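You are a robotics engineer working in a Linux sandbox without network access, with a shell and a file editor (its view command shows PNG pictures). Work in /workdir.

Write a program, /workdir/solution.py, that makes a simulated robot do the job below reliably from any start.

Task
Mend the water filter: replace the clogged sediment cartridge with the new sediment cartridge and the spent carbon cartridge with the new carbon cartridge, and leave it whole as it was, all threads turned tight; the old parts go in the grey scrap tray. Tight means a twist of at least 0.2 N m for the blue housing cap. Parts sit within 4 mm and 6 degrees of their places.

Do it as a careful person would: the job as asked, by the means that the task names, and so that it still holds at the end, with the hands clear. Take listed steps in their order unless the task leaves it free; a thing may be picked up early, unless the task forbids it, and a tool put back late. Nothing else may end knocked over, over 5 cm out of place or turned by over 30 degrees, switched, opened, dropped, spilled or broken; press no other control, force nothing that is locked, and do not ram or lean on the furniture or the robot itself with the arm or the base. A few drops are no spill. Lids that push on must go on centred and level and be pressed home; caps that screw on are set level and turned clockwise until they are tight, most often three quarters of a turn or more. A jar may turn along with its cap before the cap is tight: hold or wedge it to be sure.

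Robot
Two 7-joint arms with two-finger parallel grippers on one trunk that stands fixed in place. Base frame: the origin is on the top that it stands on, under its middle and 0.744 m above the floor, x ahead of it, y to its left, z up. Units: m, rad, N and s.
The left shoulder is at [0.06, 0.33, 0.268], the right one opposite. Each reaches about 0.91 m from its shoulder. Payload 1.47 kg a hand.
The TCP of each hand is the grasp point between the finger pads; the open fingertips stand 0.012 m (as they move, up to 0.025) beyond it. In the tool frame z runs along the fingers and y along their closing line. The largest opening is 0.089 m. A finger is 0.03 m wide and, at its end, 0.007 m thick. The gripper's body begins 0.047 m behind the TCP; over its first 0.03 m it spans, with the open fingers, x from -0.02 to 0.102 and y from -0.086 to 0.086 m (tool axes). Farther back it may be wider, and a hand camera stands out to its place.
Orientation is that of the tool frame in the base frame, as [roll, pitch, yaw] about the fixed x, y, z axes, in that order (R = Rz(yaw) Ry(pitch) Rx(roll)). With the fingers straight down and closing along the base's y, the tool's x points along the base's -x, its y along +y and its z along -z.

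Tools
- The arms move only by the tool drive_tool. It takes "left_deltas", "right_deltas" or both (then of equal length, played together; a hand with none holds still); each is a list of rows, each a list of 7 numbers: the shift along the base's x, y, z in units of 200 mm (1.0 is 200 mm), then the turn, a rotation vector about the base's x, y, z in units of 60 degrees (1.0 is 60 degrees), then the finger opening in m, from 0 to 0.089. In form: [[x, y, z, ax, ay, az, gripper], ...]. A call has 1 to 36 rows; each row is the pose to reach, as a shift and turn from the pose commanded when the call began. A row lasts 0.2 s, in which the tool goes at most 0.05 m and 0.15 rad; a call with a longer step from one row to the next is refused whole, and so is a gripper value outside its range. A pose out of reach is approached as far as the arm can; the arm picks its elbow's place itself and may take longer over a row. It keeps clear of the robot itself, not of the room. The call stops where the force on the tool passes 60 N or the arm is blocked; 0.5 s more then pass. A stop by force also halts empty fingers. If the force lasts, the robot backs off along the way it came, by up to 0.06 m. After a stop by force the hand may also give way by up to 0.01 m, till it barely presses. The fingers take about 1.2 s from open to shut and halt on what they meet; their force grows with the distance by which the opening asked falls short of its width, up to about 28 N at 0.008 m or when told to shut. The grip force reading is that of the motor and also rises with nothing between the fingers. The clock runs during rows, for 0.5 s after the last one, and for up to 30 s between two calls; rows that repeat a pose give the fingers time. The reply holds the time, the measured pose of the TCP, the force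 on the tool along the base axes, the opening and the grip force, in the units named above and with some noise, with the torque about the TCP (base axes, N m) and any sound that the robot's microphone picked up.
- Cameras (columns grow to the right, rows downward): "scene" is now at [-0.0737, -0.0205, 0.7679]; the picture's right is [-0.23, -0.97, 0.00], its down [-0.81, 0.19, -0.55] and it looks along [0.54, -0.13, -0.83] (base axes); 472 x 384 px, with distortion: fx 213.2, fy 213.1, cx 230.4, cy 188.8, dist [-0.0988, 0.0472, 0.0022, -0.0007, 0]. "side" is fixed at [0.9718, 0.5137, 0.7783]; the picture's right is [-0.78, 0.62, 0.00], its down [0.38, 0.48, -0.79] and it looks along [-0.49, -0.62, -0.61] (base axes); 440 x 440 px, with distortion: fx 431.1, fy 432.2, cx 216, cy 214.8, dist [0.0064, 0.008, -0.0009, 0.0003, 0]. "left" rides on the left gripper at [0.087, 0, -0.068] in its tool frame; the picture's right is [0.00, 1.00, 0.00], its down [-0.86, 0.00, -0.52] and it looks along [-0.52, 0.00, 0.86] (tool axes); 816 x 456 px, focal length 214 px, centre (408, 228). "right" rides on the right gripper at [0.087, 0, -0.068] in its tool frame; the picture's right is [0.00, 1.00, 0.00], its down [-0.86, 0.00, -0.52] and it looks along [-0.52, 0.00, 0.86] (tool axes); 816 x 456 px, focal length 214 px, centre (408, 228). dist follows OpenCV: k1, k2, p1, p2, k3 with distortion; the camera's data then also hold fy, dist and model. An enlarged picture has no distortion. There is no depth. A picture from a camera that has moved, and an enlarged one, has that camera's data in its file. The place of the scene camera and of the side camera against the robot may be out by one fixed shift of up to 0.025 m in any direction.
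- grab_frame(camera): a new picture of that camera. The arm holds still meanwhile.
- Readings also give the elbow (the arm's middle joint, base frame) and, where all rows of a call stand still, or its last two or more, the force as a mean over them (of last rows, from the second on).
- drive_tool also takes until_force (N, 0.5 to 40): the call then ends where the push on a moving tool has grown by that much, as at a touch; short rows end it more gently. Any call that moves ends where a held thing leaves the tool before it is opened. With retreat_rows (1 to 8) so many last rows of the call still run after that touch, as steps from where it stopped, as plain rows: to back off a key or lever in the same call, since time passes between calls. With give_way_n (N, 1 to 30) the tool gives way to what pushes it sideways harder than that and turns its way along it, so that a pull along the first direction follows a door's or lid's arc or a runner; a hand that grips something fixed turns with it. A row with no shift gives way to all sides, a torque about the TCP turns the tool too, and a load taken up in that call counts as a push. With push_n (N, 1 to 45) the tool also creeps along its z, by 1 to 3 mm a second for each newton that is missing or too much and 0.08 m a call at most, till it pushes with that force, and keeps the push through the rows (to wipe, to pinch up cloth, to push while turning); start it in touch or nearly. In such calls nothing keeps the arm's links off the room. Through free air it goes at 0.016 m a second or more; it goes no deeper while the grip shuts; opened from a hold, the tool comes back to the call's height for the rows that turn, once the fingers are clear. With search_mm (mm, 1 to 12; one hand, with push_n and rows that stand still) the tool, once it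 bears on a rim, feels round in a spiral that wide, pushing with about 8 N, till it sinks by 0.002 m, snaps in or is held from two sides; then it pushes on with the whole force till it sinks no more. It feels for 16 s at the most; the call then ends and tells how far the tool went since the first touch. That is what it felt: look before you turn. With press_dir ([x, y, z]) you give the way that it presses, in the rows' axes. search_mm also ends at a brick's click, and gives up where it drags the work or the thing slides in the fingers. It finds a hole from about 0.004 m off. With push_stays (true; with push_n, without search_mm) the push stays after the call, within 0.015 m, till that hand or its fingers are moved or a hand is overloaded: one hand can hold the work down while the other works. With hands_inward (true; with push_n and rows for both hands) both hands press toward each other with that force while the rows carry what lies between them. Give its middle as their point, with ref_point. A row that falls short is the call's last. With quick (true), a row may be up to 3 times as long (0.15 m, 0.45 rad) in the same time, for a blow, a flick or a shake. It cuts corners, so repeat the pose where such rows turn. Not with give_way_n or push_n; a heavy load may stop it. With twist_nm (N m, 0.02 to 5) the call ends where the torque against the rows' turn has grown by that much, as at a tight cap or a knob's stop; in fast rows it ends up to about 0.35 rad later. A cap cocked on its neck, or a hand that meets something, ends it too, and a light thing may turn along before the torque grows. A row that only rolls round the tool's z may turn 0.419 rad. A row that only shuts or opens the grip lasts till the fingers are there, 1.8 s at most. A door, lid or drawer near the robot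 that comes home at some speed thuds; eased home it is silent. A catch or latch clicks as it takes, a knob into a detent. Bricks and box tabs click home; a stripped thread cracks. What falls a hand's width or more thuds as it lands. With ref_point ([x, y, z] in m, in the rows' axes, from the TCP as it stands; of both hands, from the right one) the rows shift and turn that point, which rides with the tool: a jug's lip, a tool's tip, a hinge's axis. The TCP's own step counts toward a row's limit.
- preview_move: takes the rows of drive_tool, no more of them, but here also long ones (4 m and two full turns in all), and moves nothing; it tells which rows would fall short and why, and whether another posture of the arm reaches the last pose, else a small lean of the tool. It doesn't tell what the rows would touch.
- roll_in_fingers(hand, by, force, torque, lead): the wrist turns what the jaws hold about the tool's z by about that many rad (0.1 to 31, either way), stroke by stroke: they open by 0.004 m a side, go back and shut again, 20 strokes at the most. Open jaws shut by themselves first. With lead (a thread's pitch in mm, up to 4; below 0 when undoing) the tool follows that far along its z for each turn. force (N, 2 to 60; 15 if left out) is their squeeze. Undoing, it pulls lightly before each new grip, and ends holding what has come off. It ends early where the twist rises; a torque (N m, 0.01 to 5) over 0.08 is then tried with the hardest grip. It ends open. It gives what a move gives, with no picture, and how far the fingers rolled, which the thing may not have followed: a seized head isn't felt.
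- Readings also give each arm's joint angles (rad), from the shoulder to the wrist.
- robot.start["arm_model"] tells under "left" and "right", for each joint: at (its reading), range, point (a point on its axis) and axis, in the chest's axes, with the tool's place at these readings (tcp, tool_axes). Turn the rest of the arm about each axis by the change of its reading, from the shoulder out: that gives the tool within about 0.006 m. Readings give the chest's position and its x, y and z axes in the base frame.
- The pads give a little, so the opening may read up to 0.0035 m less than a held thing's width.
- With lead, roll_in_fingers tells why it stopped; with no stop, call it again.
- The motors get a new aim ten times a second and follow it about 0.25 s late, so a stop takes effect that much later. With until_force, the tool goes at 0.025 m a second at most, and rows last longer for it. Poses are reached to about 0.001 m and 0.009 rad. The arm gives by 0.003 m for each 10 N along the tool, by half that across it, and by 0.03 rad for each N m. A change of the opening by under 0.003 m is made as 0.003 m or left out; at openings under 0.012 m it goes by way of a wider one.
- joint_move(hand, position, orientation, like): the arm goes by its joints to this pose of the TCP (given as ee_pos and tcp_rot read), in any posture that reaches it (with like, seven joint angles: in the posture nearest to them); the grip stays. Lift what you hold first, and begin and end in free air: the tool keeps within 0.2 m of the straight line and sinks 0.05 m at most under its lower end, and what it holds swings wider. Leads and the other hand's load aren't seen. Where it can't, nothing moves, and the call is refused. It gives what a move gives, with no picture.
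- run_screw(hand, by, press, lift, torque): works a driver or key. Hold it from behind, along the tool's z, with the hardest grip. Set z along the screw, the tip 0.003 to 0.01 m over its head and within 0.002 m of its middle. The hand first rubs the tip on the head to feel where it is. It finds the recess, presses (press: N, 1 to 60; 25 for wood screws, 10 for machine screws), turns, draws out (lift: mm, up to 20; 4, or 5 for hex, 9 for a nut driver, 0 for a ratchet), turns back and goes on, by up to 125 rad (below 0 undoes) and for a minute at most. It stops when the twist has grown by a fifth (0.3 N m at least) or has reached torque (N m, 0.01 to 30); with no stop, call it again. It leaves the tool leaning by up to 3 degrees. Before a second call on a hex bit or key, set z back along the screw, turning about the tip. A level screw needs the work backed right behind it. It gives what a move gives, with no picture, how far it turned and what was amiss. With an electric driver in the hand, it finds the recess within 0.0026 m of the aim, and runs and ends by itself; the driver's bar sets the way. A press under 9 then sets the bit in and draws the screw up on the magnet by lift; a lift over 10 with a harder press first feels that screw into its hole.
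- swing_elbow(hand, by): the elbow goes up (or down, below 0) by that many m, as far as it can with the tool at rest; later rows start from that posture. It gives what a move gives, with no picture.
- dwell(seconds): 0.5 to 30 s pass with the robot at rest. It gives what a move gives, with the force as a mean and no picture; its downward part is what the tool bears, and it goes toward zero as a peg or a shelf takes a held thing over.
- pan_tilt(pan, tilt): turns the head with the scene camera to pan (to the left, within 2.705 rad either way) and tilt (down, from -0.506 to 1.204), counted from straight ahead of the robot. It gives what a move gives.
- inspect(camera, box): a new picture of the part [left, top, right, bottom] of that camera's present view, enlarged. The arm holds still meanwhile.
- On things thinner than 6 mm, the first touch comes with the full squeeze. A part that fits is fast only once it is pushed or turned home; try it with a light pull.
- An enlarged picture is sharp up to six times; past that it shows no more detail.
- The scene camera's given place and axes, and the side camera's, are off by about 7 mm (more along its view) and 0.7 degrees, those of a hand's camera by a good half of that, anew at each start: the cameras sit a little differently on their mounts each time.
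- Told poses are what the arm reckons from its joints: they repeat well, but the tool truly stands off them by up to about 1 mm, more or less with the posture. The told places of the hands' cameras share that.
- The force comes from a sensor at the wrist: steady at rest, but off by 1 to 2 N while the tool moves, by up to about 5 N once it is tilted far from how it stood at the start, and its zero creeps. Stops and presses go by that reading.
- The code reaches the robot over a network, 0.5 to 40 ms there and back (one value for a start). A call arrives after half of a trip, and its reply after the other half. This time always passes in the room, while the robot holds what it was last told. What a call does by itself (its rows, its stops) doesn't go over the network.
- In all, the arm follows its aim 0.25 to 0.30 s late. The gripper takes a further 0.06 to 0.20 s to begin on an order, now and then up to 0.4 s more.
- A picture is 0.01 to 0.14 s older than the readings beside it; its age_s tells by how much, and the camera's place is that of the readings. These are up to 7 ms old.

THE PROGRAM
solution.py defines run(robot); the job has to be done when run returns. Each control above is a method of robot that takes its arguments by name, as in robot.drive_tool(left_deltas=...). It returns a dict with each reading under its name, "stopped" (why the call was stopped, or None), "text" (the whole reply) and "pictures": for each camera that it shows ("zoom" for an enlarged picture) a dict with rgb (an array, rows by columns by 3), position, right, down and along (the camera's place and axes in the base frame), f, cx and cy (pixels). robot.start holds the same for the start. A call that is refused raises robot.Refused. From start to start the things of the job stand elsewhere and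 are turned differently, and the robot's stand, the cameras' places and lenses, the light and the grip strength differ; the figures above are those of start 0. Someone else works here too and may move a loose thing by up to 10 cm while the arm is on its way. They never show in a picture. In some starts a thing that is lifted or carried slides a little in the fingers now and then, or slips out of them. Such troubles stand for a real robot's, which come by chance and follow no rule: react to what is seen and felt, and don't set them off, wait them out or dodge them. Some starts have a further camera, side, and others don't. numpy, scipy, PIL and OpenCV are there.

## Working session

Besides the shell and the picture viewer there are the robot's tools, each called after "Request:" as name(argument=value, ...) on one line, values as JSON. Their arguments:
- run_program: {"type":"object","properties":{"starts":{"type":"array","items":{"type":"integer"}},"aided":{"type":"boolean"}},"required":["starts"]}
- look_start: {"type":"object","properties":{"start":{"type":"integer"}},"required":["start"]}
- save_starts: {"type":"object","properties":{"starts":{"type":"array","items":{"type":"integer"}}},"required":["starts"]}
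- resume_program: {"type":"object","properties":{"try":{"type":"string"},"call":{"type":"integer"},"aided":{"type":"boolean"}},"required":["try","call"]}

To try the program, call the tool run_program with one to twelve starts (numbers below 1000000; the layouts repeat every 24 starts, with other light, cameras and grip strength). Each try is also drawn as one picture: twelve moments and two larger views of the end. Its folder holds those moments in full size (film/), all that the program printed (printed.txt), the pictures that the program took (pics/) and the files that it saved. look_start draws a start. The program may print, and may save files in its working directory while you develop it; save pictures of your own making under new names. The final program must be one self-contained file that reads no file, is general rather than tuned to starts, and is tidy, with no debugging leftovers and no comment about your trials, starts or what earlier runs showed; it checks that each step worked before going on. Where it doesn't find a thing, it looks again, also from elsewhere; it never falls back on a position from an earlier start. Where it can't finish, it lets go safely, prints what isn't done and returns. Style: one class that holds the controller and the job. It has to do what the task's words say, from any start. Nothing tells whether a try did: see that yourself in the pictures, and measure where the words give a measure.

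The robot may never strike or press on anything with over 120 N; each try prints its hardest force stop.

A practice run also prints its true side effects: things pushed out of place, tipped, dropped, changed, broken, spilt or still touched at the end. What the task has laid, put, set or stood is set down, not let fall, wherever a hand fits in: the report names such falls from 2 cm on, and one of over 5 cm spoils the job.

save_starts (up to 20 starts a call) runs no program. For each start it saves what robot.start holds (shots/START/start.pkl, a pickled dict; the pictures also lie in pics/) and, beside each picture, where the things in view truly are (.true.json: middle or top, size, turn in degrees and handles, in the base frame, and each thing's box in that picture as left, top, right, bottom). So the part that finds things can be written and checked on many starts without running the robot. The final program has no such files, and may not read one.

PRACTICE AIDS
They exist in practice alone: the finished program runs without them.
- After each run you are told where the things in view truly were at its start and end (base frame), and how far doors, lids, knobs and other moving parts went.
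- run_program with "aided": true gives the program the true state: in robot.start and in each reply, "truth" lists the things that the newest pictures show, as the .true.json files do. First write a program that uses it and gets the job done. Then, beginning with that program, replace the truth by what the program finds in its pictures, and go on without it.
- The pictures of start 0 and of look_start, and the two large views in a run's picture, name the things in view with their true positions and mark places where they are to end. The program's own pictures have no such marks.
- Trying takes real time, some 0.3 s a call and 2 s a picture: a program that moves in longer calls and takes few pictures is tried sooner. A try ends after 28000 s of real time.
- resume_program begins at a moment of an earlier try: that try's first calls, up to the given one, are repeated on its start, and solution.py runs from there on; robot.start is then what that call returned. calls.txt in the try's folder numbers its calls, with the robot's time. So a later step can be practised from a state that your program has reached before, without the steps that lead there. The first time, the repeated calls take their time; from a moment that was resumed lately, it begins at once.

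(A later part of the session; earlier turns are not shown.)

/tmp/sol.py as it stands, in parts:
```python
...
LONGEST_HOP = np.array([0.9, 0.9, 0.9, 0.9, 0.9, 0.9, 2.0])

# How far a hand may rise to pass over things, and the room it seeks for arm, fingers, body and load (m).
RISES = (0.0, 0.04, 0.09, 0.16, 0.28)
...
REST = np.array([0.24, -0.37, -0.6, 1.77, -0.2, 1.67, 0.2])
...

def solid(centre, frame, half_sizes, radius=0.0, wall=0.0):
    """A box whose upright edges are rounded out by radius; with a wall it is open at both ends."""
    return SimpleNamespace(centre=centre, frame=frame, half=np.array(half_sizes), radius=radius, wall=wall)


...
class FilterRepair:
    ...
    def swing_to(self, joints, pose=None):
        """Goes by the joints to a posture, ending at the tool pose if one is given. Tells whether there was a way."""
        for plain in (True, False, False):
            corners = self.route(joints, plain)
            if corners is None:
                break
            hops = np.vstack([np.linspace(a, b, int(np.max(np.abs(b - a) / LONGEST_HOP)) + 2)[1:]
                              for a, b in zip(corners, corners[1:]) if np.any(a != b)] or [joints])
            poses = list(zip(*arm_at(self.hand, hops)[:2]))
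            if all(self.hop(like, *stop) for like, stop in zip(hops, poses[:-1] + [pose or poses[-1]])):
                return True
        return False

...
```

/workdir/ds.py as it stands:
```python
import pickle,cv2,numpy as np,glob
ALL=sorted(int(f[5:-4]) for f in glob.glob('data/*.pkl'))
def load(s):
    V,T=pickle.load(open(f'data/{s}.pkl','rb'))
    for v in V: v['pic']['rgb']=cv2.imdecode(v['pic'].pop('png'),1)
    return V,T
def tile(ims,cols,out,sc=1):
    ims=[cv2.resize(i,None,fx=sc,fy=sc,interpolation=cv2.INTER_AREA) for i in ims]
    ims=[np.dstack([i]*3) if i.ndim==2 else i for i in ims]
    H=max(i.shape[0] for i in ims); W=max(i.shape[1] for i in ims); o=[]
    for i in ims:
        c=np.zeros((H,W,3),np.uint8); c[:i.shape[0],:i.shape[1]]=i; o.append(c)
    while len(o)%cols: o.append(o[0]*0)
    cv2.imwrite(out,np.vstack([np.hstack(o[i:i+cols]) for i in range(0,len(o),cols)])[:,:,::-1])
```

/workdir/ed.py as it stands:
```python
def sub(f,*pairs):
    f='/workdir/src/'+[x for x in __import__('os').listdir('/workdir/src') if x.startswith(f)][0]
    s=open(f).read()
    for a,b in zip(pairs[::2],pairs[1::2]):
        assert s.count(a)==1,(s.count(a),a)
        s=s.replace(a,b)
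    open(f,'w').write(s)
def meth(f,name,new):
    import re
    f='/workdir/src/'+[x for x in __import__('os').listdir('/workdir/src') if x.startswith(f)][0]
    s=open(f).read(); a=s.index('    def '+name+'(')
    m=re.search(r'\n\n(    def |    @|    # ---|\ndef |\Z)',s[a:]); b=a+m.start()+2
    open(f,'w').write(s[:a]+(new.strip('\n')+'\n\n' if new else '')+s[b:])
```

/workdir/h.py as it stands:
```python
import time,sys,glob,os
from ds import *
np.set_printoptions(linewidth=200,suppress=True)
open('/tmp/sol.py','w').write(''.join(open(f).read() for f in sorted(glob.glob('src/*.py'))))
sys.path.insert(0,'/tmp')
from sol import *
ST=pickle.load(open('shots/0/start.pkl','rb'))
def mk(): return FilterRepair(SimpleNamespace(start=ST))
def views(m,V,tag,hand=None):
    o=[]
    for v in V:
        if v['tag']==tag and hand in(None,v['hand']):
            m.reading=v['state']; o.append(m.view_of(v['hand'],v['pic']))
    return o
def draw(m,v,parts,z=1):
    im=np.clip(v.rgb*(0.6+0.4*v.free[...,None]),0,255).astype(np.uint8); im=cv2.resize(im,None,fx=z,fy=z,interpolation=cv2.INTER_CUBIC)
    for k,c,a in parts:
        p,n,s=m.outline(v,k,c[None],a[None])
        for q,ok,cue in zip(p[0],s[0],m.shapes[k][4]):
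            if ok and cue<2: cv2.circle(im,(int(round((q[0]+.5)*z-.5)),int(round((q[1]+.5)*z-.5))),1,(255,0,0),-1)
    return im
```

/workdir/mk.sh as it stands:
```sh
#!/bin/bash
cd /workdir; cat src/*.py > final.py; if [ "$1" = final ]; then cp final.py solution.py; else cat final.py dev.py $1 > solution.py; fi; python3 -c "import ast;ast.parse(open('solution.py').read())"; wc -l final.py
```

```bash
cd /workdir && python3 - <<'E'
from ed import *
sub('00','''# How far a hand may rise''','''# With the sixth joint in this range the wrist is nearly straight: a poor place for a hop to end.
STRAIGHT_WRIST = np.array([-0.6, 0.32])

# How far a hand may rise''',
'''def solid(centre''','''def hops_between(start, end):
    """The postures at which to stop on the straight way between two, the end included."""
    shares = np.linspace(0, 1, int(np.max(np.abs(end - start) / LONGEST_HOP)) + 2)[1:-1]
    first, last = np.sort(np.clip((STRAIGHT_WRIST - start[5]) / (end[5] - start[5] + 1e-9), 0, 1))
    if last - first < 1:
        shares = np.where((first < shares) & (shares < last), np.where(2 * shares < first + last, first, last), shares)
    return start + np.unique([*shares[shares > 0], 1.0])[:, None] * (end - start)


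def solid(centre''')
sub('10','''            hops = np.vstack([np.linspace(a, b, int(np.max(np.abs(b - a) / LONGEST_HOP)) + 2)[1:]
                              for a, b in zip(corners, corners[1:]) if np.any(a != b)] or [joints])
''','''            hops = np.vstack([hops_between(a, b) for a, b in zip(corners, corners[1:]) if np.any(a != b)] or [joints])
''')
E
python3 - <<'E'
import sys; sys.path.insert(0,'/workdir')
from h import *
A=np.array
print(hops_between(A([-0.58,-0.05,-0.03,2.54,0.39,0.81,0.85]),A([-0.63,0.61,0,2.52,-1.42,-1.25,0.01])).round(2))
print(hops_between(A([-0.63,0.61,0,2.52,-1.42,-1.25,0.01]),A([-0.58,-0.05,-0.03,2.54,0.39,1.2,0.85])).round(2))
print(hops_between(REST,REST+[0,-.3,0,0,0,0,0]).round(2),hops_between(REST,REST+[0,-.3,0,0,0,0,4.2]).round(2))
E
./mk.sh; awk 'length>120' src/*.py
```

```text
[[-0.59  0.11 -0.02  2.54 -0.04  0.32  0.65]
 [-0.61  0.4  -0.01  2.53 -0.85 -0.6   0.28]
 [-0.63  0.61  0.    2.52 -1.42 -1.25  0.01]]
[[-0.62  0.43 -0.01  2.53 -0.94 -0.6   0.23]
 [-0.6   0.17 -0.02  2.53 -0.21  0.38  0.57]
 [-0.58 -0.05 -0.03  2.54  0.39  1.2   0.85]]
[[ 0.24 -0.67 -0.6   1.77 -0.2   1.67  0.2 ]] [[ 0.24 -0.47 -0.6   1.77 -0.2   1.67  1.6 ]
 [ 0.24 -0.57 -0.6   1.77 -0.2   1.67  3.  ]
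 [ 0.24 -0.67 -0.6   1.77 -0.2   1.67  4.4 ]]
1742 final.py
```

```bash
cd /workdir && grep -n -A26 "> screw <carbon" runs/033_start283/log.txt | sed -E 's/ ez[0-9.]*//; s/STOP stopped in row/STOP/' | cut -c1-200
```

```text
475: > screw <carbon housing's cap [0.6451 0.0596 0.1484] [0. 0. 1.]>
476-  #372 . l t630.9 p[0.6449, 0.0594, 0.1881] q[0.2, 0.68, 0.36, 1.24, -0.24, 1.27, -2.05] F[0.4, 0.0, 3.0] T[0.01, 0.02, 0.02] w0.0413 g26.9 {'twist_nm': 0.25}  
477-  #373 . l t632.5 p[0.6448, 0.0594, 0.1871] q[0.2, 0.68, 0.36, 1.24, -0.24, 1.27, -2.04] F[0.3, -0.4, 0.4] T[0.05, 0.01, 0.0] w0.0555 g0.2   
478-  #374 . l t633.2 p[0.6448, 0.0594, 0.187] q[0.2, 0.68, 0.36, 1.24, -0.24, 1.27, -2.04] F[0.4, -0.4, 0.2] T[0.05, 0.03, 0.0] w0.0555 g0.0 {'until_force': 4}  
479-  #375 . l t636.2 p[0.6444, 0.0592, 0.1878] q[0.66, 0.67, -0.35, 1.24, 0.23, 1.26, 2.05] F[0.4, -0.4, 0.0] T[0.06, 0.04, -0.01] w0.0555 g0.0   
480-  #376 . l t637.9 p[0.6449, 0.0595, 0.188] q[0.66, 0.67, -0.35, 1.24, 0.23, 1.26, 2.05] F[0.8, -0.3, 0.6] T[0.05, 0.07, 0.0] w0.0413 g27.5   
481-  #377 . l t645.3 p[0.6451, 0.0597, 0.1852] q[0.18, 0.68, 0.38, 1.25, -0.25, 1.25, -2.05] F[0.2, -0.6, 2.9] T[0.09, 0.0, 0.01] w0.0413 g27.4 {'twist_nm': 0.25}  
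482-  #378 . l t646.9 p[0.6447, 0.0597, 0.1846] q[0.18, 0.68, 0.38, 1.25, -0.25, 1.25, -2.05] F[0.1, -0.5, 0.3] T[0.08, -0.02, 0.0] w0.0555 g0.0   
483-  #379 . l t647.6 p[0.6448, 0.0597, 0.1854] q[0.18, 0.68, 0.38, 1.25, -0.25, 1.25, -2.05] F[0.5, -0.3, 0.4] T[0.04, 0.04, 0.0] w0.0555 g0.1 {'until_force': 4}  
484-  #380 . l t650.6 p[0.6448, 0.0594, 0.1851] q[0.66, 0.67, -0.34, 1.25, 0.22, 1.25, 2.05] F[0.4, -0.1, 0.1] T[0.01, 0.03, 0.0] w0.056 g0.1   
485-  #381 . l t652.3 p[0.645, 0.0594, 0.1851] q[0.66, 0.67, -0.34, 1.25, 0.22, 1.25, 2.05] F[0.6, -0.3, 0.4] T[0.02, 0.05, 0.0] w0.0413 g27.0   
486-  #382 . l t659.0 p[0.6453, 0.0602, 0.183] q[0.24, 0.67, 0.29, 1.25, -0.19, 1.25, -1.5] F[0.6, 0.4, 0.4] T[0.02, 0.01, -0.13] w0.0413 g27.5 {'twist_nm': 0.25} STOP 31 (left hand): the torque grew 
487-  > tighten
488-   #383 . l t660.2 p[0.6453, 0.0602, 0.183] q[0.24, 0.67, 0.29, 1.24, -0.19, 1.25, -1.5] F[0.8, 0.1, 0.7] T[0.06, 0.06, -0.03] w0.0413 g26.8   
489-   #384 . l t661.4 p[0.6453, 0.0602, 0.183] q[0.24, 0.67, 0.29, 1.24, -0.19, 1.25, -1.51] F[0.4, -0.3, 0.5] T[0.05, 0.02, 0.13] w0.0413 g27.1   
490-   #385 . l t662.5 p[0.6453, 0.0602, 0.183] q[0.24, 0.67, 0.29, 1.24, -0.19, 1.25, -1.52] F[0.2, -0.7, 0.6] T[0.08, 0.01, 0.14] w0.0413 g26.9   
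491-   #386 . l t663.7 p[0.6453, 0.0602, 0.183] q[0.24, 0.67, 0.3, 1.24, -0.19, 1.25, -1.53] F[0.2, -0.8, 0.6] T[0.1, 0.01, 0.15] w0.0413 g27.4   
492-   #387 . l t664.8 p[0.6453, 0.0602, 0.183] q[0.24, 0.67, 0.3, 1.24, -0.2, 1.25, -1.54] F[0.0, -0.4, 0.5] T[0.03, 0.0, 0.14] w0.0413 g27.1   
493-   #388 . l t666.0 p[0.6453, 0.0602, 0.183] q[0.24, 0.67, 0.3, 1.24, -0.2, 1.25, -1.55] F[0.3, -0.4, 0.6] T[0.04, 0.03, 0.14] w0.0413 g27.1   
494-   #389 . l t667.2 p[0.6453, 0.0602, 0.183] q[0.24, 0.67, 0.3, 1.24, -0.2, 1.25, -1.56] F[0.4, -0.5, 0.4] T[0.06, 0.04, 0.22] w0.0413 g27.1   
495-   #390 . l t668.3 p[0.6453, 0.0602, 0.183] q[0.24, 0.67, 0.3, 1.24, -0.2, 1.25, -1.56] F[0.3, -0.9, 0.3] T[0.06, 0.04, 0.59] w0.0413 g27.1   
496- #391 . l t669.9 p[0.6451, 0.0599, 0.1829] q[0.23, 0.67, 0.3, 1.24, -0.2, 1.25, -1.57] F[0.8, -0.4, 0.6] T[0.06, 0.09, 0.0] w0.0588 g0.0   
497- #392 . l t671.4 p[0.6452, 0.0597, 0.248] q[0.26, 0.67, 0.3, 1.07, -0.19, 1.43, -1.56] F[0.3, -0.2, -0.2] T[0.03, 0.02, 0.0] w0.0588 g0.0   
498- #393 . lJ t674.0 p[0.6345, 0.0998, 0.2724] q[0.36, 0.52, 0.04, 1.21, -0.02, 1.41, 0.01] F[0.4, -0.5, 0.3] T[0.07, 0.03, 0.01] w0.0588 g0.1   
499- #394 . l t675.7 p[0.634, 0.0999, 0.272] q[0.36, 0.52, 0.04, 1.21, -0.02, 1.41, 0.01] F[0.2, -0.3, 0.3] T[0.05, 0.0, -0.01] w0.0888 g0.0   
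500- #395 pic TRUE new sediment[0.649, -0.023, 0.089]y-145t180 resin cartri[0.64, 0.143, 0.089]y93t0 blue housing[0.649, -0.023, 0.142]y35t0 blue housing[0.642, 0.143, 0.142]y92t0
501- #396 . lJ t677.3 p[0.6083, 0.0961, 0.2641] q[0.36, 0.25, 0.04, 1.68, 0.01, 1.01, -0.33] F[0.6, -0.4, 0.4] T[0.07, 0.08, -0.01] w0.0888 g0.0   
```

```bash
cd /workdir && cp -r src src_b7 && ./mk.sh final && grep -n -i "truth\|open(\|pickle\|debug\|trial\|earlier" solution.py; python3 -m pyflakes solution.py 2>&1 | head
```

```text
1742 final.py
python3.13: No module named pyflakes
```

Request:
run_program(starts=[312,315,318,319,322,327,331,335])

```text
start 312: the program ran to its end; ended at 701 s after 382 calls; force stops 0; side effects: none; picture: runs/034_start312/film.png
truly, at the start (base frame, m): three stage water filter middle [0.454, -0.224, 0.057], turned 2.0 degrees; new sediment cartridge middle [0.141, -0.199, 0.066], turned 45.0 degrees; new carbon cartridge middle [0.182, -0.122, 0.066], turned 56.0 degrees; resin cartridge middle [0.533, -0.233, 0.087], turned 2.0 degrees; blue housing cap middle [0.364, -0.238, 0.141], turned 2.0 degrees; blue housing cap middle [0.449, -0.236, 0.141], turned 2.0 degrees; blue housing cap middle [0.533, -0.233, 0.141], turned 2.0 degrees; clogged sediment cartridge middle [0.364, -0.238, 0.087], turned 2.0 degrees; spent carbon cartridge middle [0.449, -0.236, 0.087], turned 2.0 degrees; filter scrap top [0.763, -0.177, 0.0], turned -9.0 degrees; water filter leaflet middle [0.497, 0.112, 0.072], turned 56.0 degrees
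truly, at the end (base frame, m): three stage water filter middle [0.454, -0.224, 0.057], turned 2.0 degrees; new sediment cartridge middle [0.363, -0.239, 0.087], turned -166.0 degrees; new carbon cartridge middle [0.449, -0.236, 0.087], turned 115.0 degrees; resin cartridge middle [0.533, -0.233, 0.087], turned 2.0 degrees; blue housing cap middle [0.364, -0.238, 0.141], turned 56.0 degrees; blue housing cap middle [0.448, -0.236, 0.141], turned 122.0 degrees; blue housing cap middle [0.533, -0.233, 0.141], turned 2.0 degrees; clogged sediment cartridge middle [0.749, -0.221, 0.06], turned 76.0 degrees; spent carbon cartridge middle [0.765, -0.131, 0.06], turned 17.0 degrees; filter scrap top [0.763, -0.177, 0.0], turned -9.0 degrees
The filter is mended.

start 315: the program ran to its end; ended at 692 s after 397 calls; force stops 0; side effects: none; picture: runs/034_start315/film.png
truly, at the start (base frame, m): three stage water filter middle [0.584, -0.052, 0.061], turned 80.0 degrees; new sediment cartridge middle [0.575, -0.229, 0.063], turned 86.0 degrees; new carbon cartridge middle [0.645, -0.399, 0.07], turned 145.0 degrees; resin cartridge middle [0.611, 0.03, 0.093], turned 80.0 degrees; blue housing cap middle [0.579, -0.15, 0.151], turned 80.0 degrees; blue housing cap middle [0.595, -0.06, 0.153], turned -85.0 degrees; blue housing cap middle [0.611, 0.03, 0.151], turned 80.0 degrees; clogged sediment cartridge middle [0.579, -0.15, 0.093], turned 80.0 degrees; spent carbon cartridge middle [0.595, -0.06, 0.093], turned 80.0 degrees; filter scrap top [0.508, 0.238, -0.001], turned 100.0 degrees; water filter leaflet middle [0.195, -0.023, 0.128], turned 88.0 degrees; cartridge board middle [0.564, -0.329, 0.0], turned 89.0 degrees; grey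 scrap tray middle [0.508, 0.238, 0.011], turned 100.0 degrees
truly, at the end (base frame, m): three stage water filter middle [0.584, -0.052, 0.061], turned 80.0 degrees; new sediment cartridge middle [0.579, -0.149, 0.093], turned 136.0 degrees; new carbon cartridge middle [0.595, -0.06, 0.093], turned -125.0 degrees; resin cartridge middle [0.611, 0.03, 0.093], turned 80.0 degrees; blue housing cap middle [0.579, -0.15, 0.151], turned -169.0 degrees; blue housing cap middle [0.595, -0.06, 0.151], turned 168.0 degrees; blue housing cap middle [0.611, 0.029, 0.151], turned 80.0 degrees; clogged sediment cartridge middle [0.46, 0.22, 0.064], turned 110.0 degrees; spent carbon cartridge middle [0.548, 0.244, 0.064], turned 155.0 degrees; filter scrap top [0.508, 0.238, -0.001], turned 100.0 degrees
Trouble: the sediment housing's cap is not where it was.
The filter is mended.

start 318: the program ran to its end; ended at 702 s after 402 calls; force stops 0; side effects: none; picture: runs/034_start318/film.png
truly, at the start (base frame, m): three stage water filter middle [0.582, -0.011, 0.059], turned 55.0 degrees; new sediment cartridge middle [0.431, -0.482, 0.021], turned 166.0 degrees; new carbon cartridge middle [0.606, -0.247, 0.058], turned 115.0 degrees; resin cartridge middle [0.636, 0.045, 0.088], turned 55.0 degrees; blue housing cap middle [0.541, -0.09, 0.141], turned 161.0 degrees; blue housing cap middle [0.588, -0.022, 0.141], turned 84.0 degrees; blue housing cap middle [0.636, 0.045, 0.14], turned 55.0 degrees; clogged sediment cartridge middle [0.541, -0.09, 0.088], turned 55.0 degrees; spent carbon cartridge middle [0.588, -0.022, 0.088], turned 55.0 degrees; filter scrap top [0.522, 0.275, 0.003], turned 91.0 degrees; water filter leaflet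 middle [0.186, 0.006, 0.132], turned 85.0 degrees; cartridge board middle [0.5, -0.327, 0.004], turned 77.0 degrees; grey scrap tray middle [0.522, 0.275, 0.018], turned 91.0 degrees
truly, at the end (base frame, m): three stage water filter middle [0.582, -0.011, 0.059], turned 55.0 degrees; new sediment cartridge middle [0.541, -0.09, 0.088], turned 6.0 degrees; new carbon cartridge middle [0.589, -0.023, 0.088], turned 160.0 degrees; resin cartridge middle [0.636, 0.045, 0.088], turned 55.0 degrees; blue housing cap middle [0.54, -0.09, 0.14], turned 155.0 degrees; blue housing cap middle [0.588, -0.022, 0.14], turned 13.0 degrees; blue housing cap middle [0.636, 0.045, 0.14], turned 55.0 degrees; clogged sediment cartridge middle [0.562, 0.281, 0.062], turned 160.0 degrees; spent carbon cartridge middle [0.471, 0.275, 0.062], turned 55.0 degrees; filter scrap top [0.522, 0.275, 0.003], turned 91.0 degrees
Trouble: the new sediment cartridge is not where it was.
The filter is mended.

start 319: the program ran to its end; ended at 647 s after 384 calls; force stops 0; side effects: none; picture: runs/034_start319/film.png
truly, at the start (base frame, m): three stage water filter middle [0.598, 0.004, 0.058], turned 100.0 degrees; new sediment cartridge middle [0.398, -0.469, 0.018], turned 176.0 degrees; new carbon cartridge middle [0.51, -0.496, 0.018], turned 175.0 degrees; resin cartridge middle [0.595, 0.084, 0.088], turned 100.0 degrees; blue housing cap middle [0.624, -0.083, 0.142], turned 100.0 degrees; blue housing cap middle [0.61, 0.0, 0.143], turned -135.0 degrees; blue housing cap middle [0.595, 0.084, 0.142], turned 100.0 degrees; clogged sediment cartridge middle [0.624, -0.083, 0.088], turned 100.0 degrees; spent carbon cartridge middle [0.61,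 0.0, 0.088], turned 100.0 degrees; filter scrap top [0.579, 0.29, 0.001], turned 91.0 degrees; water filter leaflet middle [0.175, 0.048, 0.129], turned 80.0 degrees; cartridge board middle [0.479, -0.32, 0.002], turned 85.0 degrees
truly, at the end (base frame, m): three stage water filter middle [0.598, 0.004, 0.058], turned 100.0 degrees; new sediment cartridge middle [0.624, -0.083, 0.088], turned -78.0 degrees; new carbon cartridge middle [0.611, 0.0, 0.088], turned 18.0 degrees; resin cartridge middle [0.595, 0.084, 0.088], turned 100.0 degrees; blue housing cap middle [0.624, -0.083, 0.142], turned 109.0 degrees; blue housing cap middle [0.61, 0.0, 0.142], turned -81.0 degrees; blue housing cap middle [0.595, 0.084, 0.142], turned 100.0 degrees; clogged sediment cartridge middle [0.532, 0.287, 0.061], turned 114.0 degrees; spent carbon cartridge middle [0.622, 0.291, 0.061], turned 172.0 degrees; filter scrap top [0.579, 0.29, 0.001], turned 91.0 degrees
The filter is mended.

start 322: the simulator could not run this start; take another

start 327: the program ran to its end; ended at 773 s after 446 calls; force stops 0; side effects: none; picture: runs/034_start327/film.png
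truly, at the start (base frame, m): three stage water filter middle [0.51, -0.217, 0.056], turned 32.0 degrees; new sediment cartridge middle [0.059, -0.23, 0.015], turned 91.0 degrees; new carbon cartridge middle [0.257, -0.269, 0.065], turned -41.0 degrees; resin cartridge middle [0.586, -0.184, 0.087], turned 32.0 degrees; blue housing cap middle [0.437, -0.278, 0.142], turned 32.0 degrees; blue housing cap middle [0.512, -0.231, 0.142], turned 32.0 degrees; blue housing cap middle [0.586, -0.184, 0.142], turned 32.0 degrees; clogged sediment cartridge middle [0.437, -0.278, 0.087], turned 32.0 degrees; spent carbon cartridge middle [0.512, -0.231, 0.087], turned 32.0 degrees; filter scrap top [0.817, -0.143, -0.004], turned 11.0 degrees; water filter leaflet middle [0.496, 0.209, 0.125], turned 12.0 degrees; cartridge board middle [0.201, -0.215, -0.003], turned 0.0 degrees
truly, at the end (base frame, m): three stage water filter middle [0.51, -0.217, 0.056], turned 32.0 degrees; new sediment cartridge middle [0.437, -0.277, 0.087], turned 177.0 degrees; new carbon cartridge middle [0.511, -0.231, 0.087], turned 48.0 degrees; resin cartridge middle [0.585, -0.184, 0.087], turned 32.0 degrees; blue housing cap middle [0.437, -0.278, 0.142], turned -40.0 degrees; blue housing cap middle [0.511, -0.231, 0.142], turned -30.0 degrees; blue housing cap middle [0.585, -0.184, 0.142], turned 32.0 degrees; clogged sediment cartridge middle [0.822, -0.189, 0.058], turned -27.0 degrees; spent carbon cartridge middle [0.814, -0.099, 0.058], turned 17.0 degrees; filter scrap top [0.818, -0.143, -0.004], turned 11.0 degrees
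The filter is mended.

start 331: the program ran to its end; ended at 696 s after 407 calls; force stops 0; side effects: none; picture: runs/034_start331/film.png
truly, at the start (base frame, m): three stage water filter middle [0.631, 0.064, 0.06], turned 98.0 degrees; new sediment cartridge middle [0.599, -0.366, 0.021], turned 178.0 degrees; new carbon cartridge middle [0.344, -0.248, 0.021], turned -90.0 degrees; resin cartridge middle [0.632, 0.142, 0.089], turned 98.0 degrees; blue housing cap middle [0.655, -0.023, 0.143], turned 141.0 degrees; blue housing cap middle [0.643, 0.06, 0.143], turned -150.0 degrees; blue housing cap middle [0.632, 0.142, 0.142], turned 98.0 degrees; clogged sediment cartridge middle [0.655, -0.023, 0.089], turned 98.0 degrees; spent carbon cartridge middle [0.643, 0.06, 0.089], turned 98.0 degrees; filter scrap top [0.559, 0.359, 0.004], turned 81.0 degrees; water filter leaflet middle [0.21, 0.083, 0.132], turned 85.0 degrees; cartridge board middle [0.551, -0.208, 0.005], turned 90.0 degrees; grey scrap tray middle [0.559, 0.359, 0.018], turned 81.0 degrees
truly, at the end (base frame, m): three stage water filter middle [0.631, 0.064, 0.06], turned 98.0 degrees; new sediment cartridge middle [0.657, -0.022, 0.089], turned 90.0 degrees; new carbon cartridge middle [0.642, 0.059, 0.089], turned -108.0 degrees; resin cartridge middle [0.632, 0.142, 0.089], turned 98.0 degrees; blue housing cap middle [0.655, -0.023, 0.142], turned 58.0 degrees; blue housing cap middle [0.643, 0.059, 0.142], turned 86.0 degrees; blue housing cap middle [0.632, 0.142, 0.142], turned 98.0 degrees; clogged sediment cartridge middle [0.606, 0.354, 0.063], turned 158.0 degrees; spent carbon cartridge middle [0.516, 0.37, 0.063], turned 172.0 degrees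; filter scrap top [0.559, 0.359, 0.004], turned 81.0 degrees
The filter is mended.

start 335: the program ran to its end; ended at 803 s after 464 calls; force stops 0; side effects: none; picture: runs/034_start335/film.png
truly, at the start (base frame, m): three stage water filter middle [0.543, -0.211, 0.058], turned -14.0 degrees; new sediment cartridge middle [0.077, -0.241, 0.018], turned 89.0 degrees; new carbon cartridge middle [0.218, -0.291, 0.067], turned -19.0 degrees; resin cartridge middle [0.62, -0.243, 0.09], turned -14.0 degrees; blue housing cap middle [0.448, -0.199, 0.149], turned -179.0 degrees; blue housing cap middle [0.534, -0.221, 0.146], turned -14.0 degrees; blue housing cap middle [0.62, -0.243, 0.146], turned -14.0 degrees; clogged sediment cartridge middle [0.448, -0.199, 0.09], turned -14.0 degrees; spent carbon cartridge middle [0.534, -0.221, 0.09], turned -14.0 degrees; filter scrap top [0.835, -0.157, -0.002], turned -5.0 degrees; water filter leaflet middle [0.479, 0.182, 0.127], turned 1.0 degrees; cartridge board middle [0.236, -0.208, -0.001], turned -4.0 degrees
truly, at the end (base frame, m): three stage water filter middle [0.542, -0.211, 0.058], turned -14.0 degrees; new sediment cartridge middle [0.447, -0.199, 0.09], turned 177.0 degrees; new carbon cartridge middle [0.533, -0.224, 0.09], turned 56.0 degrees; resin cartridge middle [0.619, -0.244, 0.09], turned -14.0 degrees; blue housing cap middle [0.447, -0.2, 0.146], turned 71.0 degrees; blue housing cap middle [0.533, -0.222, 0.146], turned -113.0 degrees; blue housing cap middle [0.619, -0.244, 0.146], turned -14.0 degrees; clogged sediment cartridge middle [0.827, -0.199, 0.062], turned 30.0 degrees; spent carbon cartridge middle [0.796, -0.109, 0.062], turned 16.0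 degrees; filter scrap top [0.835, -0.157, -0.002], turned -5.0 degrees
The filter is mended.
```

```bash
cd /workdir && wc -l solution.py && python3 -c "import ast;ast.parse(open('solution.py').read())" && grep -n "truth\|open(\|imwrite\|pickle" solution.py | head; ls
```

```text
1742 solution.py
base.py
data
dev.py
ds.py
e1.py
e2.py
e3.py
e4.py
e5.py
ed.py
exp1.py
exp2.py
exp3.py
exp4.py
exp5.py
exp6.py
fallback_1.py
final.py
h.py
lg.sh
lj.sh
lo.sh
m2.py
mk.sh
mont.py
pics
rp.py
rs.py
runs
shots
solution.py
src
src_b1
src_b2
src_b3
src_b4
src_b5
src_b6
src_b7
src_old
start0
t1.py
t10.py
t11.py
t12.py
t13.py
t14.py
t15.py
t16.py
t17.py
t2.py
t20.py
t21.py
t22.py
t23.py
t24.py
t25.py
t26.py
t27.py
t28.py
t29.py
t3.py
t30.py
t31.py
t32.py
t33.py
t34.py
t35.py
t36.py
t37.py
t38.py
t39.py
t4.py
t5.py
t6.py
t7.py
t8.py
t9.py
tab.py
tq.py
v
```

Request:
run_program(starts=[313,314,316,317,320,321,323,346])

```text
start 313: the program ran to its end; ended at 637 s after 375 calls; force stops 0; side effects: none; picture: runs/035_start313/film.png
truly, at the start (base frame, m): three stage water filter middle [0.557, 0.001, 0.057], turned 104.0 degrees; new sediment cartridge middle [0.454, -0.448, 0.014], turned -10.0 degrees; new carbon cartridge middle [0.564, -0.341, 0.067], turned 157.0 degrees; resin cartridge middle [0.548, 0.088, 0.09], turned 104.0 degrees; blue housing cap middle [0.593, -0.092, 0.151], turned -123.0 degrees; blue housing cap middle [0.57, -0.002, 0.152], turned -19.0 degrees; blue housing cap middle [0.548, 0.088, 0.149], turned 104.0 degrees; clogged sediment cartridge middle [0.593, -0.092, 0.09], turned 104.0 degrees; spent carbon cartridge middle [0.57, -0.002, 0.09], turned 104.0 degrees; filter scrap top [0.535, 0.349, -0.006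], turned 67.0 degrees; water filter leaflet middle [0.182, 0.001, 0.123], turned 90.0 degrees; cartridge board middle [0.506, -0.286, -0.004], turned 83.0 degrees
truly, at the end (base frame, m): three stage water filter middle [0.556, 0.001, 0.057], turned 104.0 degrees; new sediment cartridge middle [0.593, -0.092, 0.09], turned -133.0 degrees; new carbon cartridge middle [0.57, -0.002, 0.09], turned -112.0 degrees; resin cartridge middle [0.548, 0.088, 0.09], turned 104.0 degrees; blue housing cap middle [0.592, -0.092, 0.149], turned 68.0 degrees; blue housing cap middle [0.57, -0.002, 0.149], turned -4.0 degrees; blue housing cap middle [0.548, 0.088, 0.149], turned 104.0 degrees; clogged sediment cartridge middle [0.574, 0.33, 0.06], turned 166.0 degrees; spent carbon cartridge middle [0.491, 0.368, 0.06], turned 167.0 degrees; filter scrap top [0.535, 0.349, -0.006], turned 67.0 degrees
Trouble: the fingers missed the sediment housing's cap.
The filter is mended.

start 314: the program ran to its end; ended at 683 s after 402 calls; force stops 0; side effects: none; picture: runs/035_start314/film.png
truly, at the start (base frame, m): three stage water filter middle [0.616, 0.029, 0.057], turned 85.0 degrees; new sediment cartridge middle [0.593, -0.422, 0.017], turned 2.0 degrees; new carbon cartridge middle [0.597, -0.156, 0.034], turned 174.0 degrees; resin cartridge middle [0.634, 0.108, 0.088], turned 85.0 degrees; blue housing cap middle [0.62, -0.065, 0.143], turned 85.0 degrees; blue housing cap middle [0.627, 0.022, 0.144], turned 166.0 degrees; blue housing cap middle [0.634, 0.108, 0.143], turned 85.0 degrees; clogged sediment cartridge middle [0.62, -0.065, 0.088], turned 85.0 degrees; spent carbon cartridge middle [0.627, 0.022, 0.088], turned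 85.0 degrees; filter scrap top [0.545, 0.332, -0.001], turned 104.0 degrees; water filter leaflet middle [0.181, 0.042, 0.128], turned 87.0 degrees
truly, at the end (base frame, m): three stage water filter middle [0.616, 0.028, 0.057], turned 85.0 degrees; new sediment cartridge middle [0.62, -0.065, 0.088], turned -48.0 degrees; new carbon cartridge middle [0.627, 0.021, 0.088], turned 140.0 degrees; resin cartridge middle [0.634, 0.108, 0.088], turned 85.0 degrees; blue housing cap middle [0.62, -0.065, 0.143], turned 37.0 degrees; blue housing cap middle [0.627, 0.022, 0.143], turned 126.0 degrees; blue housing cap middle [0.634, 0.108, 0.143], turned 85.0 degrees; clogged sediment cartridge middle [0.501, 0.308, 0.061], turned 116.0 degrees; spent carbon cartridge middle [0.587, 0.339, 0.061], turned 175.0 degrees; filter scrap top [0.545, 0.332, -0.001], turned 104.0 degrees
The filter is mended.

start 316: the program ran to its end; ended at 601 s after 362 calls; force stops 0; side effects: none; picture: runs/035_start316/film.png
truly, at the start (base frame, m): three stage water filter middle [0.612, -0.023, 0.064], turned 86.0 degrees; new sediment cartridge middle [0.599, -0.385, 0.072], turned 118.0 degrees; new carbon cartridge middle [0.683, -0.351, 0.072], turned 171.0 degrees; resin cartridge middle [0.631, 0.062, 0.096], turned 86.0 degrees; blue housing cap middle [0.617, -0.122, 0.157], turned -118.0 degrees; blue housing cap middle [0.624, -0.03, 0.157], turned -113.0 degrees; blue housing cap middle [0.631, 0.062, 0.155], turned 86.0 degrees; clogged sediment cartridge middle [0.617, -0.122, 0.096], turned 86.0 degrees; spent carbon cartridge middle [0.624, -0.03, 0.096], turned 86.0 degrees; filter scrap top [0.527, 0.278, 0.001], turned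 113.0 degrees; water filter leaflet middle [0.196, -0.08, 0.13], turned 95.0 degrees; cartridge board middle [0.584, -0.324, 0.002], turned 88.0 degrees; grey scrap tray middle [0.527, 0.278, 0.016], turned 113.0 degrees
truly, at the end (base frame, m): three stage water filter middle [0.612, -0.023, 0.064], turned 86.0 degrees; new sediment cartridge middle [0.617, -0.123, 0.096], turned 59.0 degrees; new carbon cartridge middle [0.624, -0.03, 0.096], turned -114.0 degrees; resin cartridge middle [0.631, 0.062, 0.096], turned 86.0 degrees; blue housing cap middle [0.617, -0.122, 0.155], turned 14.0 degrees; blue housing cap middle [0.624, -0.03, 0.155], turned 25.0 degrees; blue housing cap middle [0.631, 0.062, 0.155], turned 86.0 degrees; clogged sediment cartridge middle [0.482, 0.255, 0.067], turned 116.0 degrees; spent carbon cartridge middle [0.561, 0.29, 0.067], turned 161.0 degrees; filter scrap top [0.527, 0.278, 0.001], turned 113.0 degrees
Trouble: the carbon housing's cap is not where it was.
The filter is mended.

start 317: the program ran to its end; ended at 592 s after 341 calls; force stops 0; side effects: none; picture: runs/035_start317/film.png
truly, at the start (base frame, m): three stage water filter middle [0.578, -0.077, 0.06], turned 70.0 degrees; new sediment cartridge middle [0.6, -0.551, 0.022], turned -6.0 degrees; new carbon cartridge middle [0.573, -0.271, 0.059], turned 108.0 degrees; resin cartridge middle [0.615, -0.007, 0.09], turned 70.0 degrees; blue housing cap middle [0.559, -0.165, 0.145], turned -160.0 degrees; blue housing cap middle [0.587, -0.086, 0.144], turned 167.0 degrees; blue housing cap middle [0.615, -0.007, 0.143], turned 70.0 degrees; clogged sediment cartridge middle [0.559, -0.165, 0.09], turned 70.0 degrees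; spent carbon cartridge middle [0.587, -0.086, 0.09], turned 70.0 degrees; filter scrap top [0.593, 0.194, 0.004], turned 79.0 degrees; water filter leaflet middle [0.217, -0.052, 0.133], turned 82.0 degrees; cartridge board middle [0.518, -0.401, 0.005], turned 86.0 degrees; grey scrap tray middle [0.593, 0.194, 0.018], turned 79.0 degrees
truly, at the end (base frame, m): three stage water filter middle [0.578, -0.075, 0.06], turned 68.0 degrees; new sediment cartridge middle [0.556, -0.162, 0.09], turned 173.0 degrees; new carbon cartridge middle [0.586, -0.084, 0.09], turned 136.0 degrees; resin cartridge middle [0.617, -0.007, 0.09], turned 69.0 degrees; blue housing cap middle [0.555, -0.163, 0.143], turned -23.0 degrees; blue housing cap middle [0.586, -0.085, 0.143], turned -55.0 degrees; blue housing cap middle [0.617, -0.007, 0.143], turned 68.0 degrees; clogged sediment cartridge middle [0.543, 0.199, 0.063], turned 85.0 degrees; spent carbon cartridge middle [0.632, 0.19, 0.063], turned 145.0 degrees; filter scrap top [0.593, 0.194, 0.004], turned 79.0 degrees
The filter is mended.

start 320: the program ran to its end; ended at 557 s after 320 calls; force stops 0; side effects: none; picture: runs/035_start320/film.png
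truly, at the start (base frame, m): three stage water filter middle [0.538, -0.072, 0.058], turned 100.0 degrees; new sediment cartridge middle [0.452, -0.386, 0.067], turned -49.0 degrees; new carbon cartridge middle [0.571, -0.394, 0.067], turned -15.0 degrees; resin cartridge middle [0.536, 0.008, 0.088], turned 100.0 degrees; blue housing cap middle [0.566, -0.159, 0.144], turned -140.0 degrees; blue housing cap middle [0.551, -0.076, 0.144], turned -130.0 degrees; blue housing cap middle [0.536, 0.008, 0.142], turned 100.0 degrees; clogged sediment cartridge middle [0.566, -0.159, 0.088], turned 100.0 degrees; spent carbon cartridge middle [0.551, -0.076, 0.088], turned 100.0 degrees; filter scrap top [0.508, 0.22, 0.001], turned 77.0 degrees; water filter leaflet middle [0.16, 0.009, 0.129], turned 83.0 degrees; cartridge board middle [0.512, -0.336, 0.002], turned 93.0 degrees; grey scrap tray middle [0.508, 0.22, 0.014], turned 77.0 degrees
truly, at the end (base frame, m): three stage water filter middle [0.538, -0.072, 0.058], turned 100.0 degrees; new sediment cartridge middle [0.566, -0.16, 0.088], turned -109.0 degrees; new carbon cartridge middle [0.55, -0.075, 0.088], turned 75.0 degrees; resin cartridge middle [0.536, 0.008, 0.088], turned 100.0 degrees; blue housing cap middle [0.566, -0.159, 0.142], turned -6.0 degrees; blue housing cap middle [0.551, -0.076, 0.142], turned 7.0 degrees; blue housing cap middle [0.536, 0.008, 0.142], turned 100.0 degrees; clogged sediment cartridge middle [0.464, 0.23, 0.061], turned 115.0 degrees; spent carbon cartridge middle [0.552, 0.211, 0.061], turned 55.0 degrees; filter scrap top [0.508, 0.22, 0.001], turned 77.0 degrees
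The filter is mended.

start 321: the program ran to its end; ended at 672 s after 368 calls; force stops 0; side effects: none; picture: runs/035_start321/film.png
truly, at the start (base frame, m): three stage water filter middle [0.606, 0.032, 0.052], turned 52.0 degrees; new sediment cartridge middle [0.586, -0.282, 0.06], turned 53.0 degrees; new carbon cartridge middle [0.495, -0.323, 0.051], turned 1.0 degrees; resin cartridge middle [0.663, 0.086, 0.081], turned 52.0 degrees; blue housing cap middle [0.56, -0.046, 0.135], turned 52.0 degrees; blue housing cap middle [0.612, 0.02, 0.135], turned 110.0 degrees; blue housing cap middle [0.663, 0.086, 0.135], turned 52.0 degrees; clogged sediment cartridge middle [0.56, -0.046, 0.081], turned 52.0 degrees; spent carbon cartridge middle [0.612, 0.02, 0.081], turned 52.0 degrees; filter scrap top [0.576, 0.342, -0.005], turned 90.0 degrees; water filter leaflet middle [0.226, 0.092, 0.124], turned 83.0 degrees; grey scrap tray middle [0.576, 0.342, 0.009], turned 90.0 degrees; cartridge board middle [0.511, -0.233, -0.004], turned 74.0 degrees
truly, at the end (base frame, m): three stage water filter middle [0.606, 0.031, 0.052], turned 52.0 degrees; new sediment cartridge middle [0.56, -0.046, 0.081], turned -36.0 degrees; new carbon cartridge middle [0.612, 0.02, 0.081], turned 47.0 degrees; resin cartridge middle [0.663, 0.086, 0.081], turned 52.0 degrees; blue housing cap middle [0.56, -0.047, 0.135], turned 112.0 degrees; blue housing cap middle [0.611, 0.019, 0.135], turned 144.0 degrees; blue housing cap middle [0.663, 0.086, 0.135], turned 52.0 degrees; clogged sediment cartridge middle [0.529, 0.373, 0.055], turned 157.0 degrees; spent carbon cartridge middle [0.621, 0.34, 0.055], turned 8.0 degrees; filter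 scrap top [0.576, 0.342, -0.005], turned 90.0 degrees
The filter is mended.

start 323: the program ran to its end; ended at 581 s after 338 calls; force stops 0; side effects: none; picture: runs/035_start323/film.png
truly, at the start (base frame, m): three stage water filter middle [0.6, 0.049, 0.061], turned 97.0 degrees; new sediment cartridge middle [0.552, -0.219, 0.07], turned 22.0 degrees; new carbon cartridge middle [0.501, -0.093, 0.06], turned -90.0 degrees; resin cartridge middle [0.603, 0.134, 0.093], turned 97.0 degrees; blue housing cap middle [0.623, -0.046, 0.152], turned -108.0 degrees; blue housing cap middle [0.613, 0.044, 0.151], turned 97.0 degrees; blue housing cap middle [0.603, 0.134, 0.151], turned 97.0 degrees; clogged sediment cartridge middle [0.623, -0.046, 0.093], turned 97.0 degrees; spent carbon cartridge middle [0.613, 0.044, 0.093], turned 97.0 degrees; filter scrap top [0.51, 0.321, 0.0], turned 107.0 degrees; water filter leaflet middle [0.179, -0.004, 0.129], turned 101.0 degrees; cartridge board middle [0.568, -0.275, 0.001], turned 100.0 degrees
truly, at the end (base frame, m): three stage water filter middle [0.6, 0.048, 0.061], turned 96.0 degrees; new sediment cartridge middle [0.623, -0.044, 0.093], turned -52.0 degrees; new carbon cartridge middle [0.613, 0.043, 0.093], turned -134.0 degrees; resin cartridge middle [0.603, 0.133, 0.093], turned 96.0 degrees; blue housing cap middle [0.623, -0.046, 0.151], turned 13.0 degrees; blue housing cap middle [0.613, 0.044, 0.151], turned 102.0 degrees; blue housing cap middle [0.603, 0.133, 0.151], turned 96.0 degrees; clogged sediment cartridge middle [0.468, 0.298, 0.064], turned 127.0 degrees; spent carbon cartridge middle [0.552, 0.332, 0.064], turned 171.0 degrees; filter scrap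 top [0.51, 0.322, 0.0], turned 107.0 degrees
The filter is mended.

start 346: the program ran to its end; ended at 680 s after 379 calls; force stops 0; side effects: none; picture: runs/035_start346/film.png
truly, at the start (base frame, m): three stage water filter middle [0.612, -0.057, 0.063], turned 112.0 degrees; new sediment cartridge middle [0.432, -0.393, 0.062], turned -123.0 degrees; new carbon cartridge middle [0.647, -0.234, 0.041], turned 177.0 degrees; resin cartridge middle [0.593, 0.023, 0.093], turned 112.0 degrees; blue housing cap middle [0.659, -0.139, 0.151], turned -130.0 degrees; blue housing cap middle [0.626, -0.058, 0.15], turned 168.0 degrees; blue housing cap middle [0.593, 0.023, 0.149], turned 112.0 degrees; clogged sediment cartridge middle [0.659, -0.139, 0.093], turned 112.0 degrees; spent carbon cartridge middle [0.626, -0.058, 0.093], turned 112.0 degrees; filter scrap top [0.496, 0.222, 0.003], turned 90.0 degrees; water filter leaflet middle [0.21, -0.068, 0.132], turned 92.0 degrees; grey scrap tray middle [0.496, 0.222, 0.017], turned 90.0 degrees
truly, at the end (base frame, m): three stage water filter middle [0.612, -0.057, 0.063], turned 112.0 degrees; new sediment cartridge middle [0.659, -0.139, 0.093], turned -152.0 degrees; new carbon cartridge middle [0.626, -0.058, 0.093], turned 24.0 degrees; resin cartridge middle [0.593, 0.023, 0.093], turned 112.0 degrees; blue housing cap middle [0.659, -0.14, 0.149], turned 113.0 degrees; blue housing cap middle [0.626, -0.058, 0.149], turned 56.0 degrees; blue housing cap middle [0.593, 0.023, 0.149], turned 112.0 degrees; clogged sediment cartridge middle [0.448, 0.219, 0.066], turned -143.0 degrees; spent carbon cartridge middle [0.541, 0.225, 0.066], turned 142.0 degrees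; filter scrap top [0.496, 0.222, 0.003], turned 90.0 degrees
The filter is mended.
```

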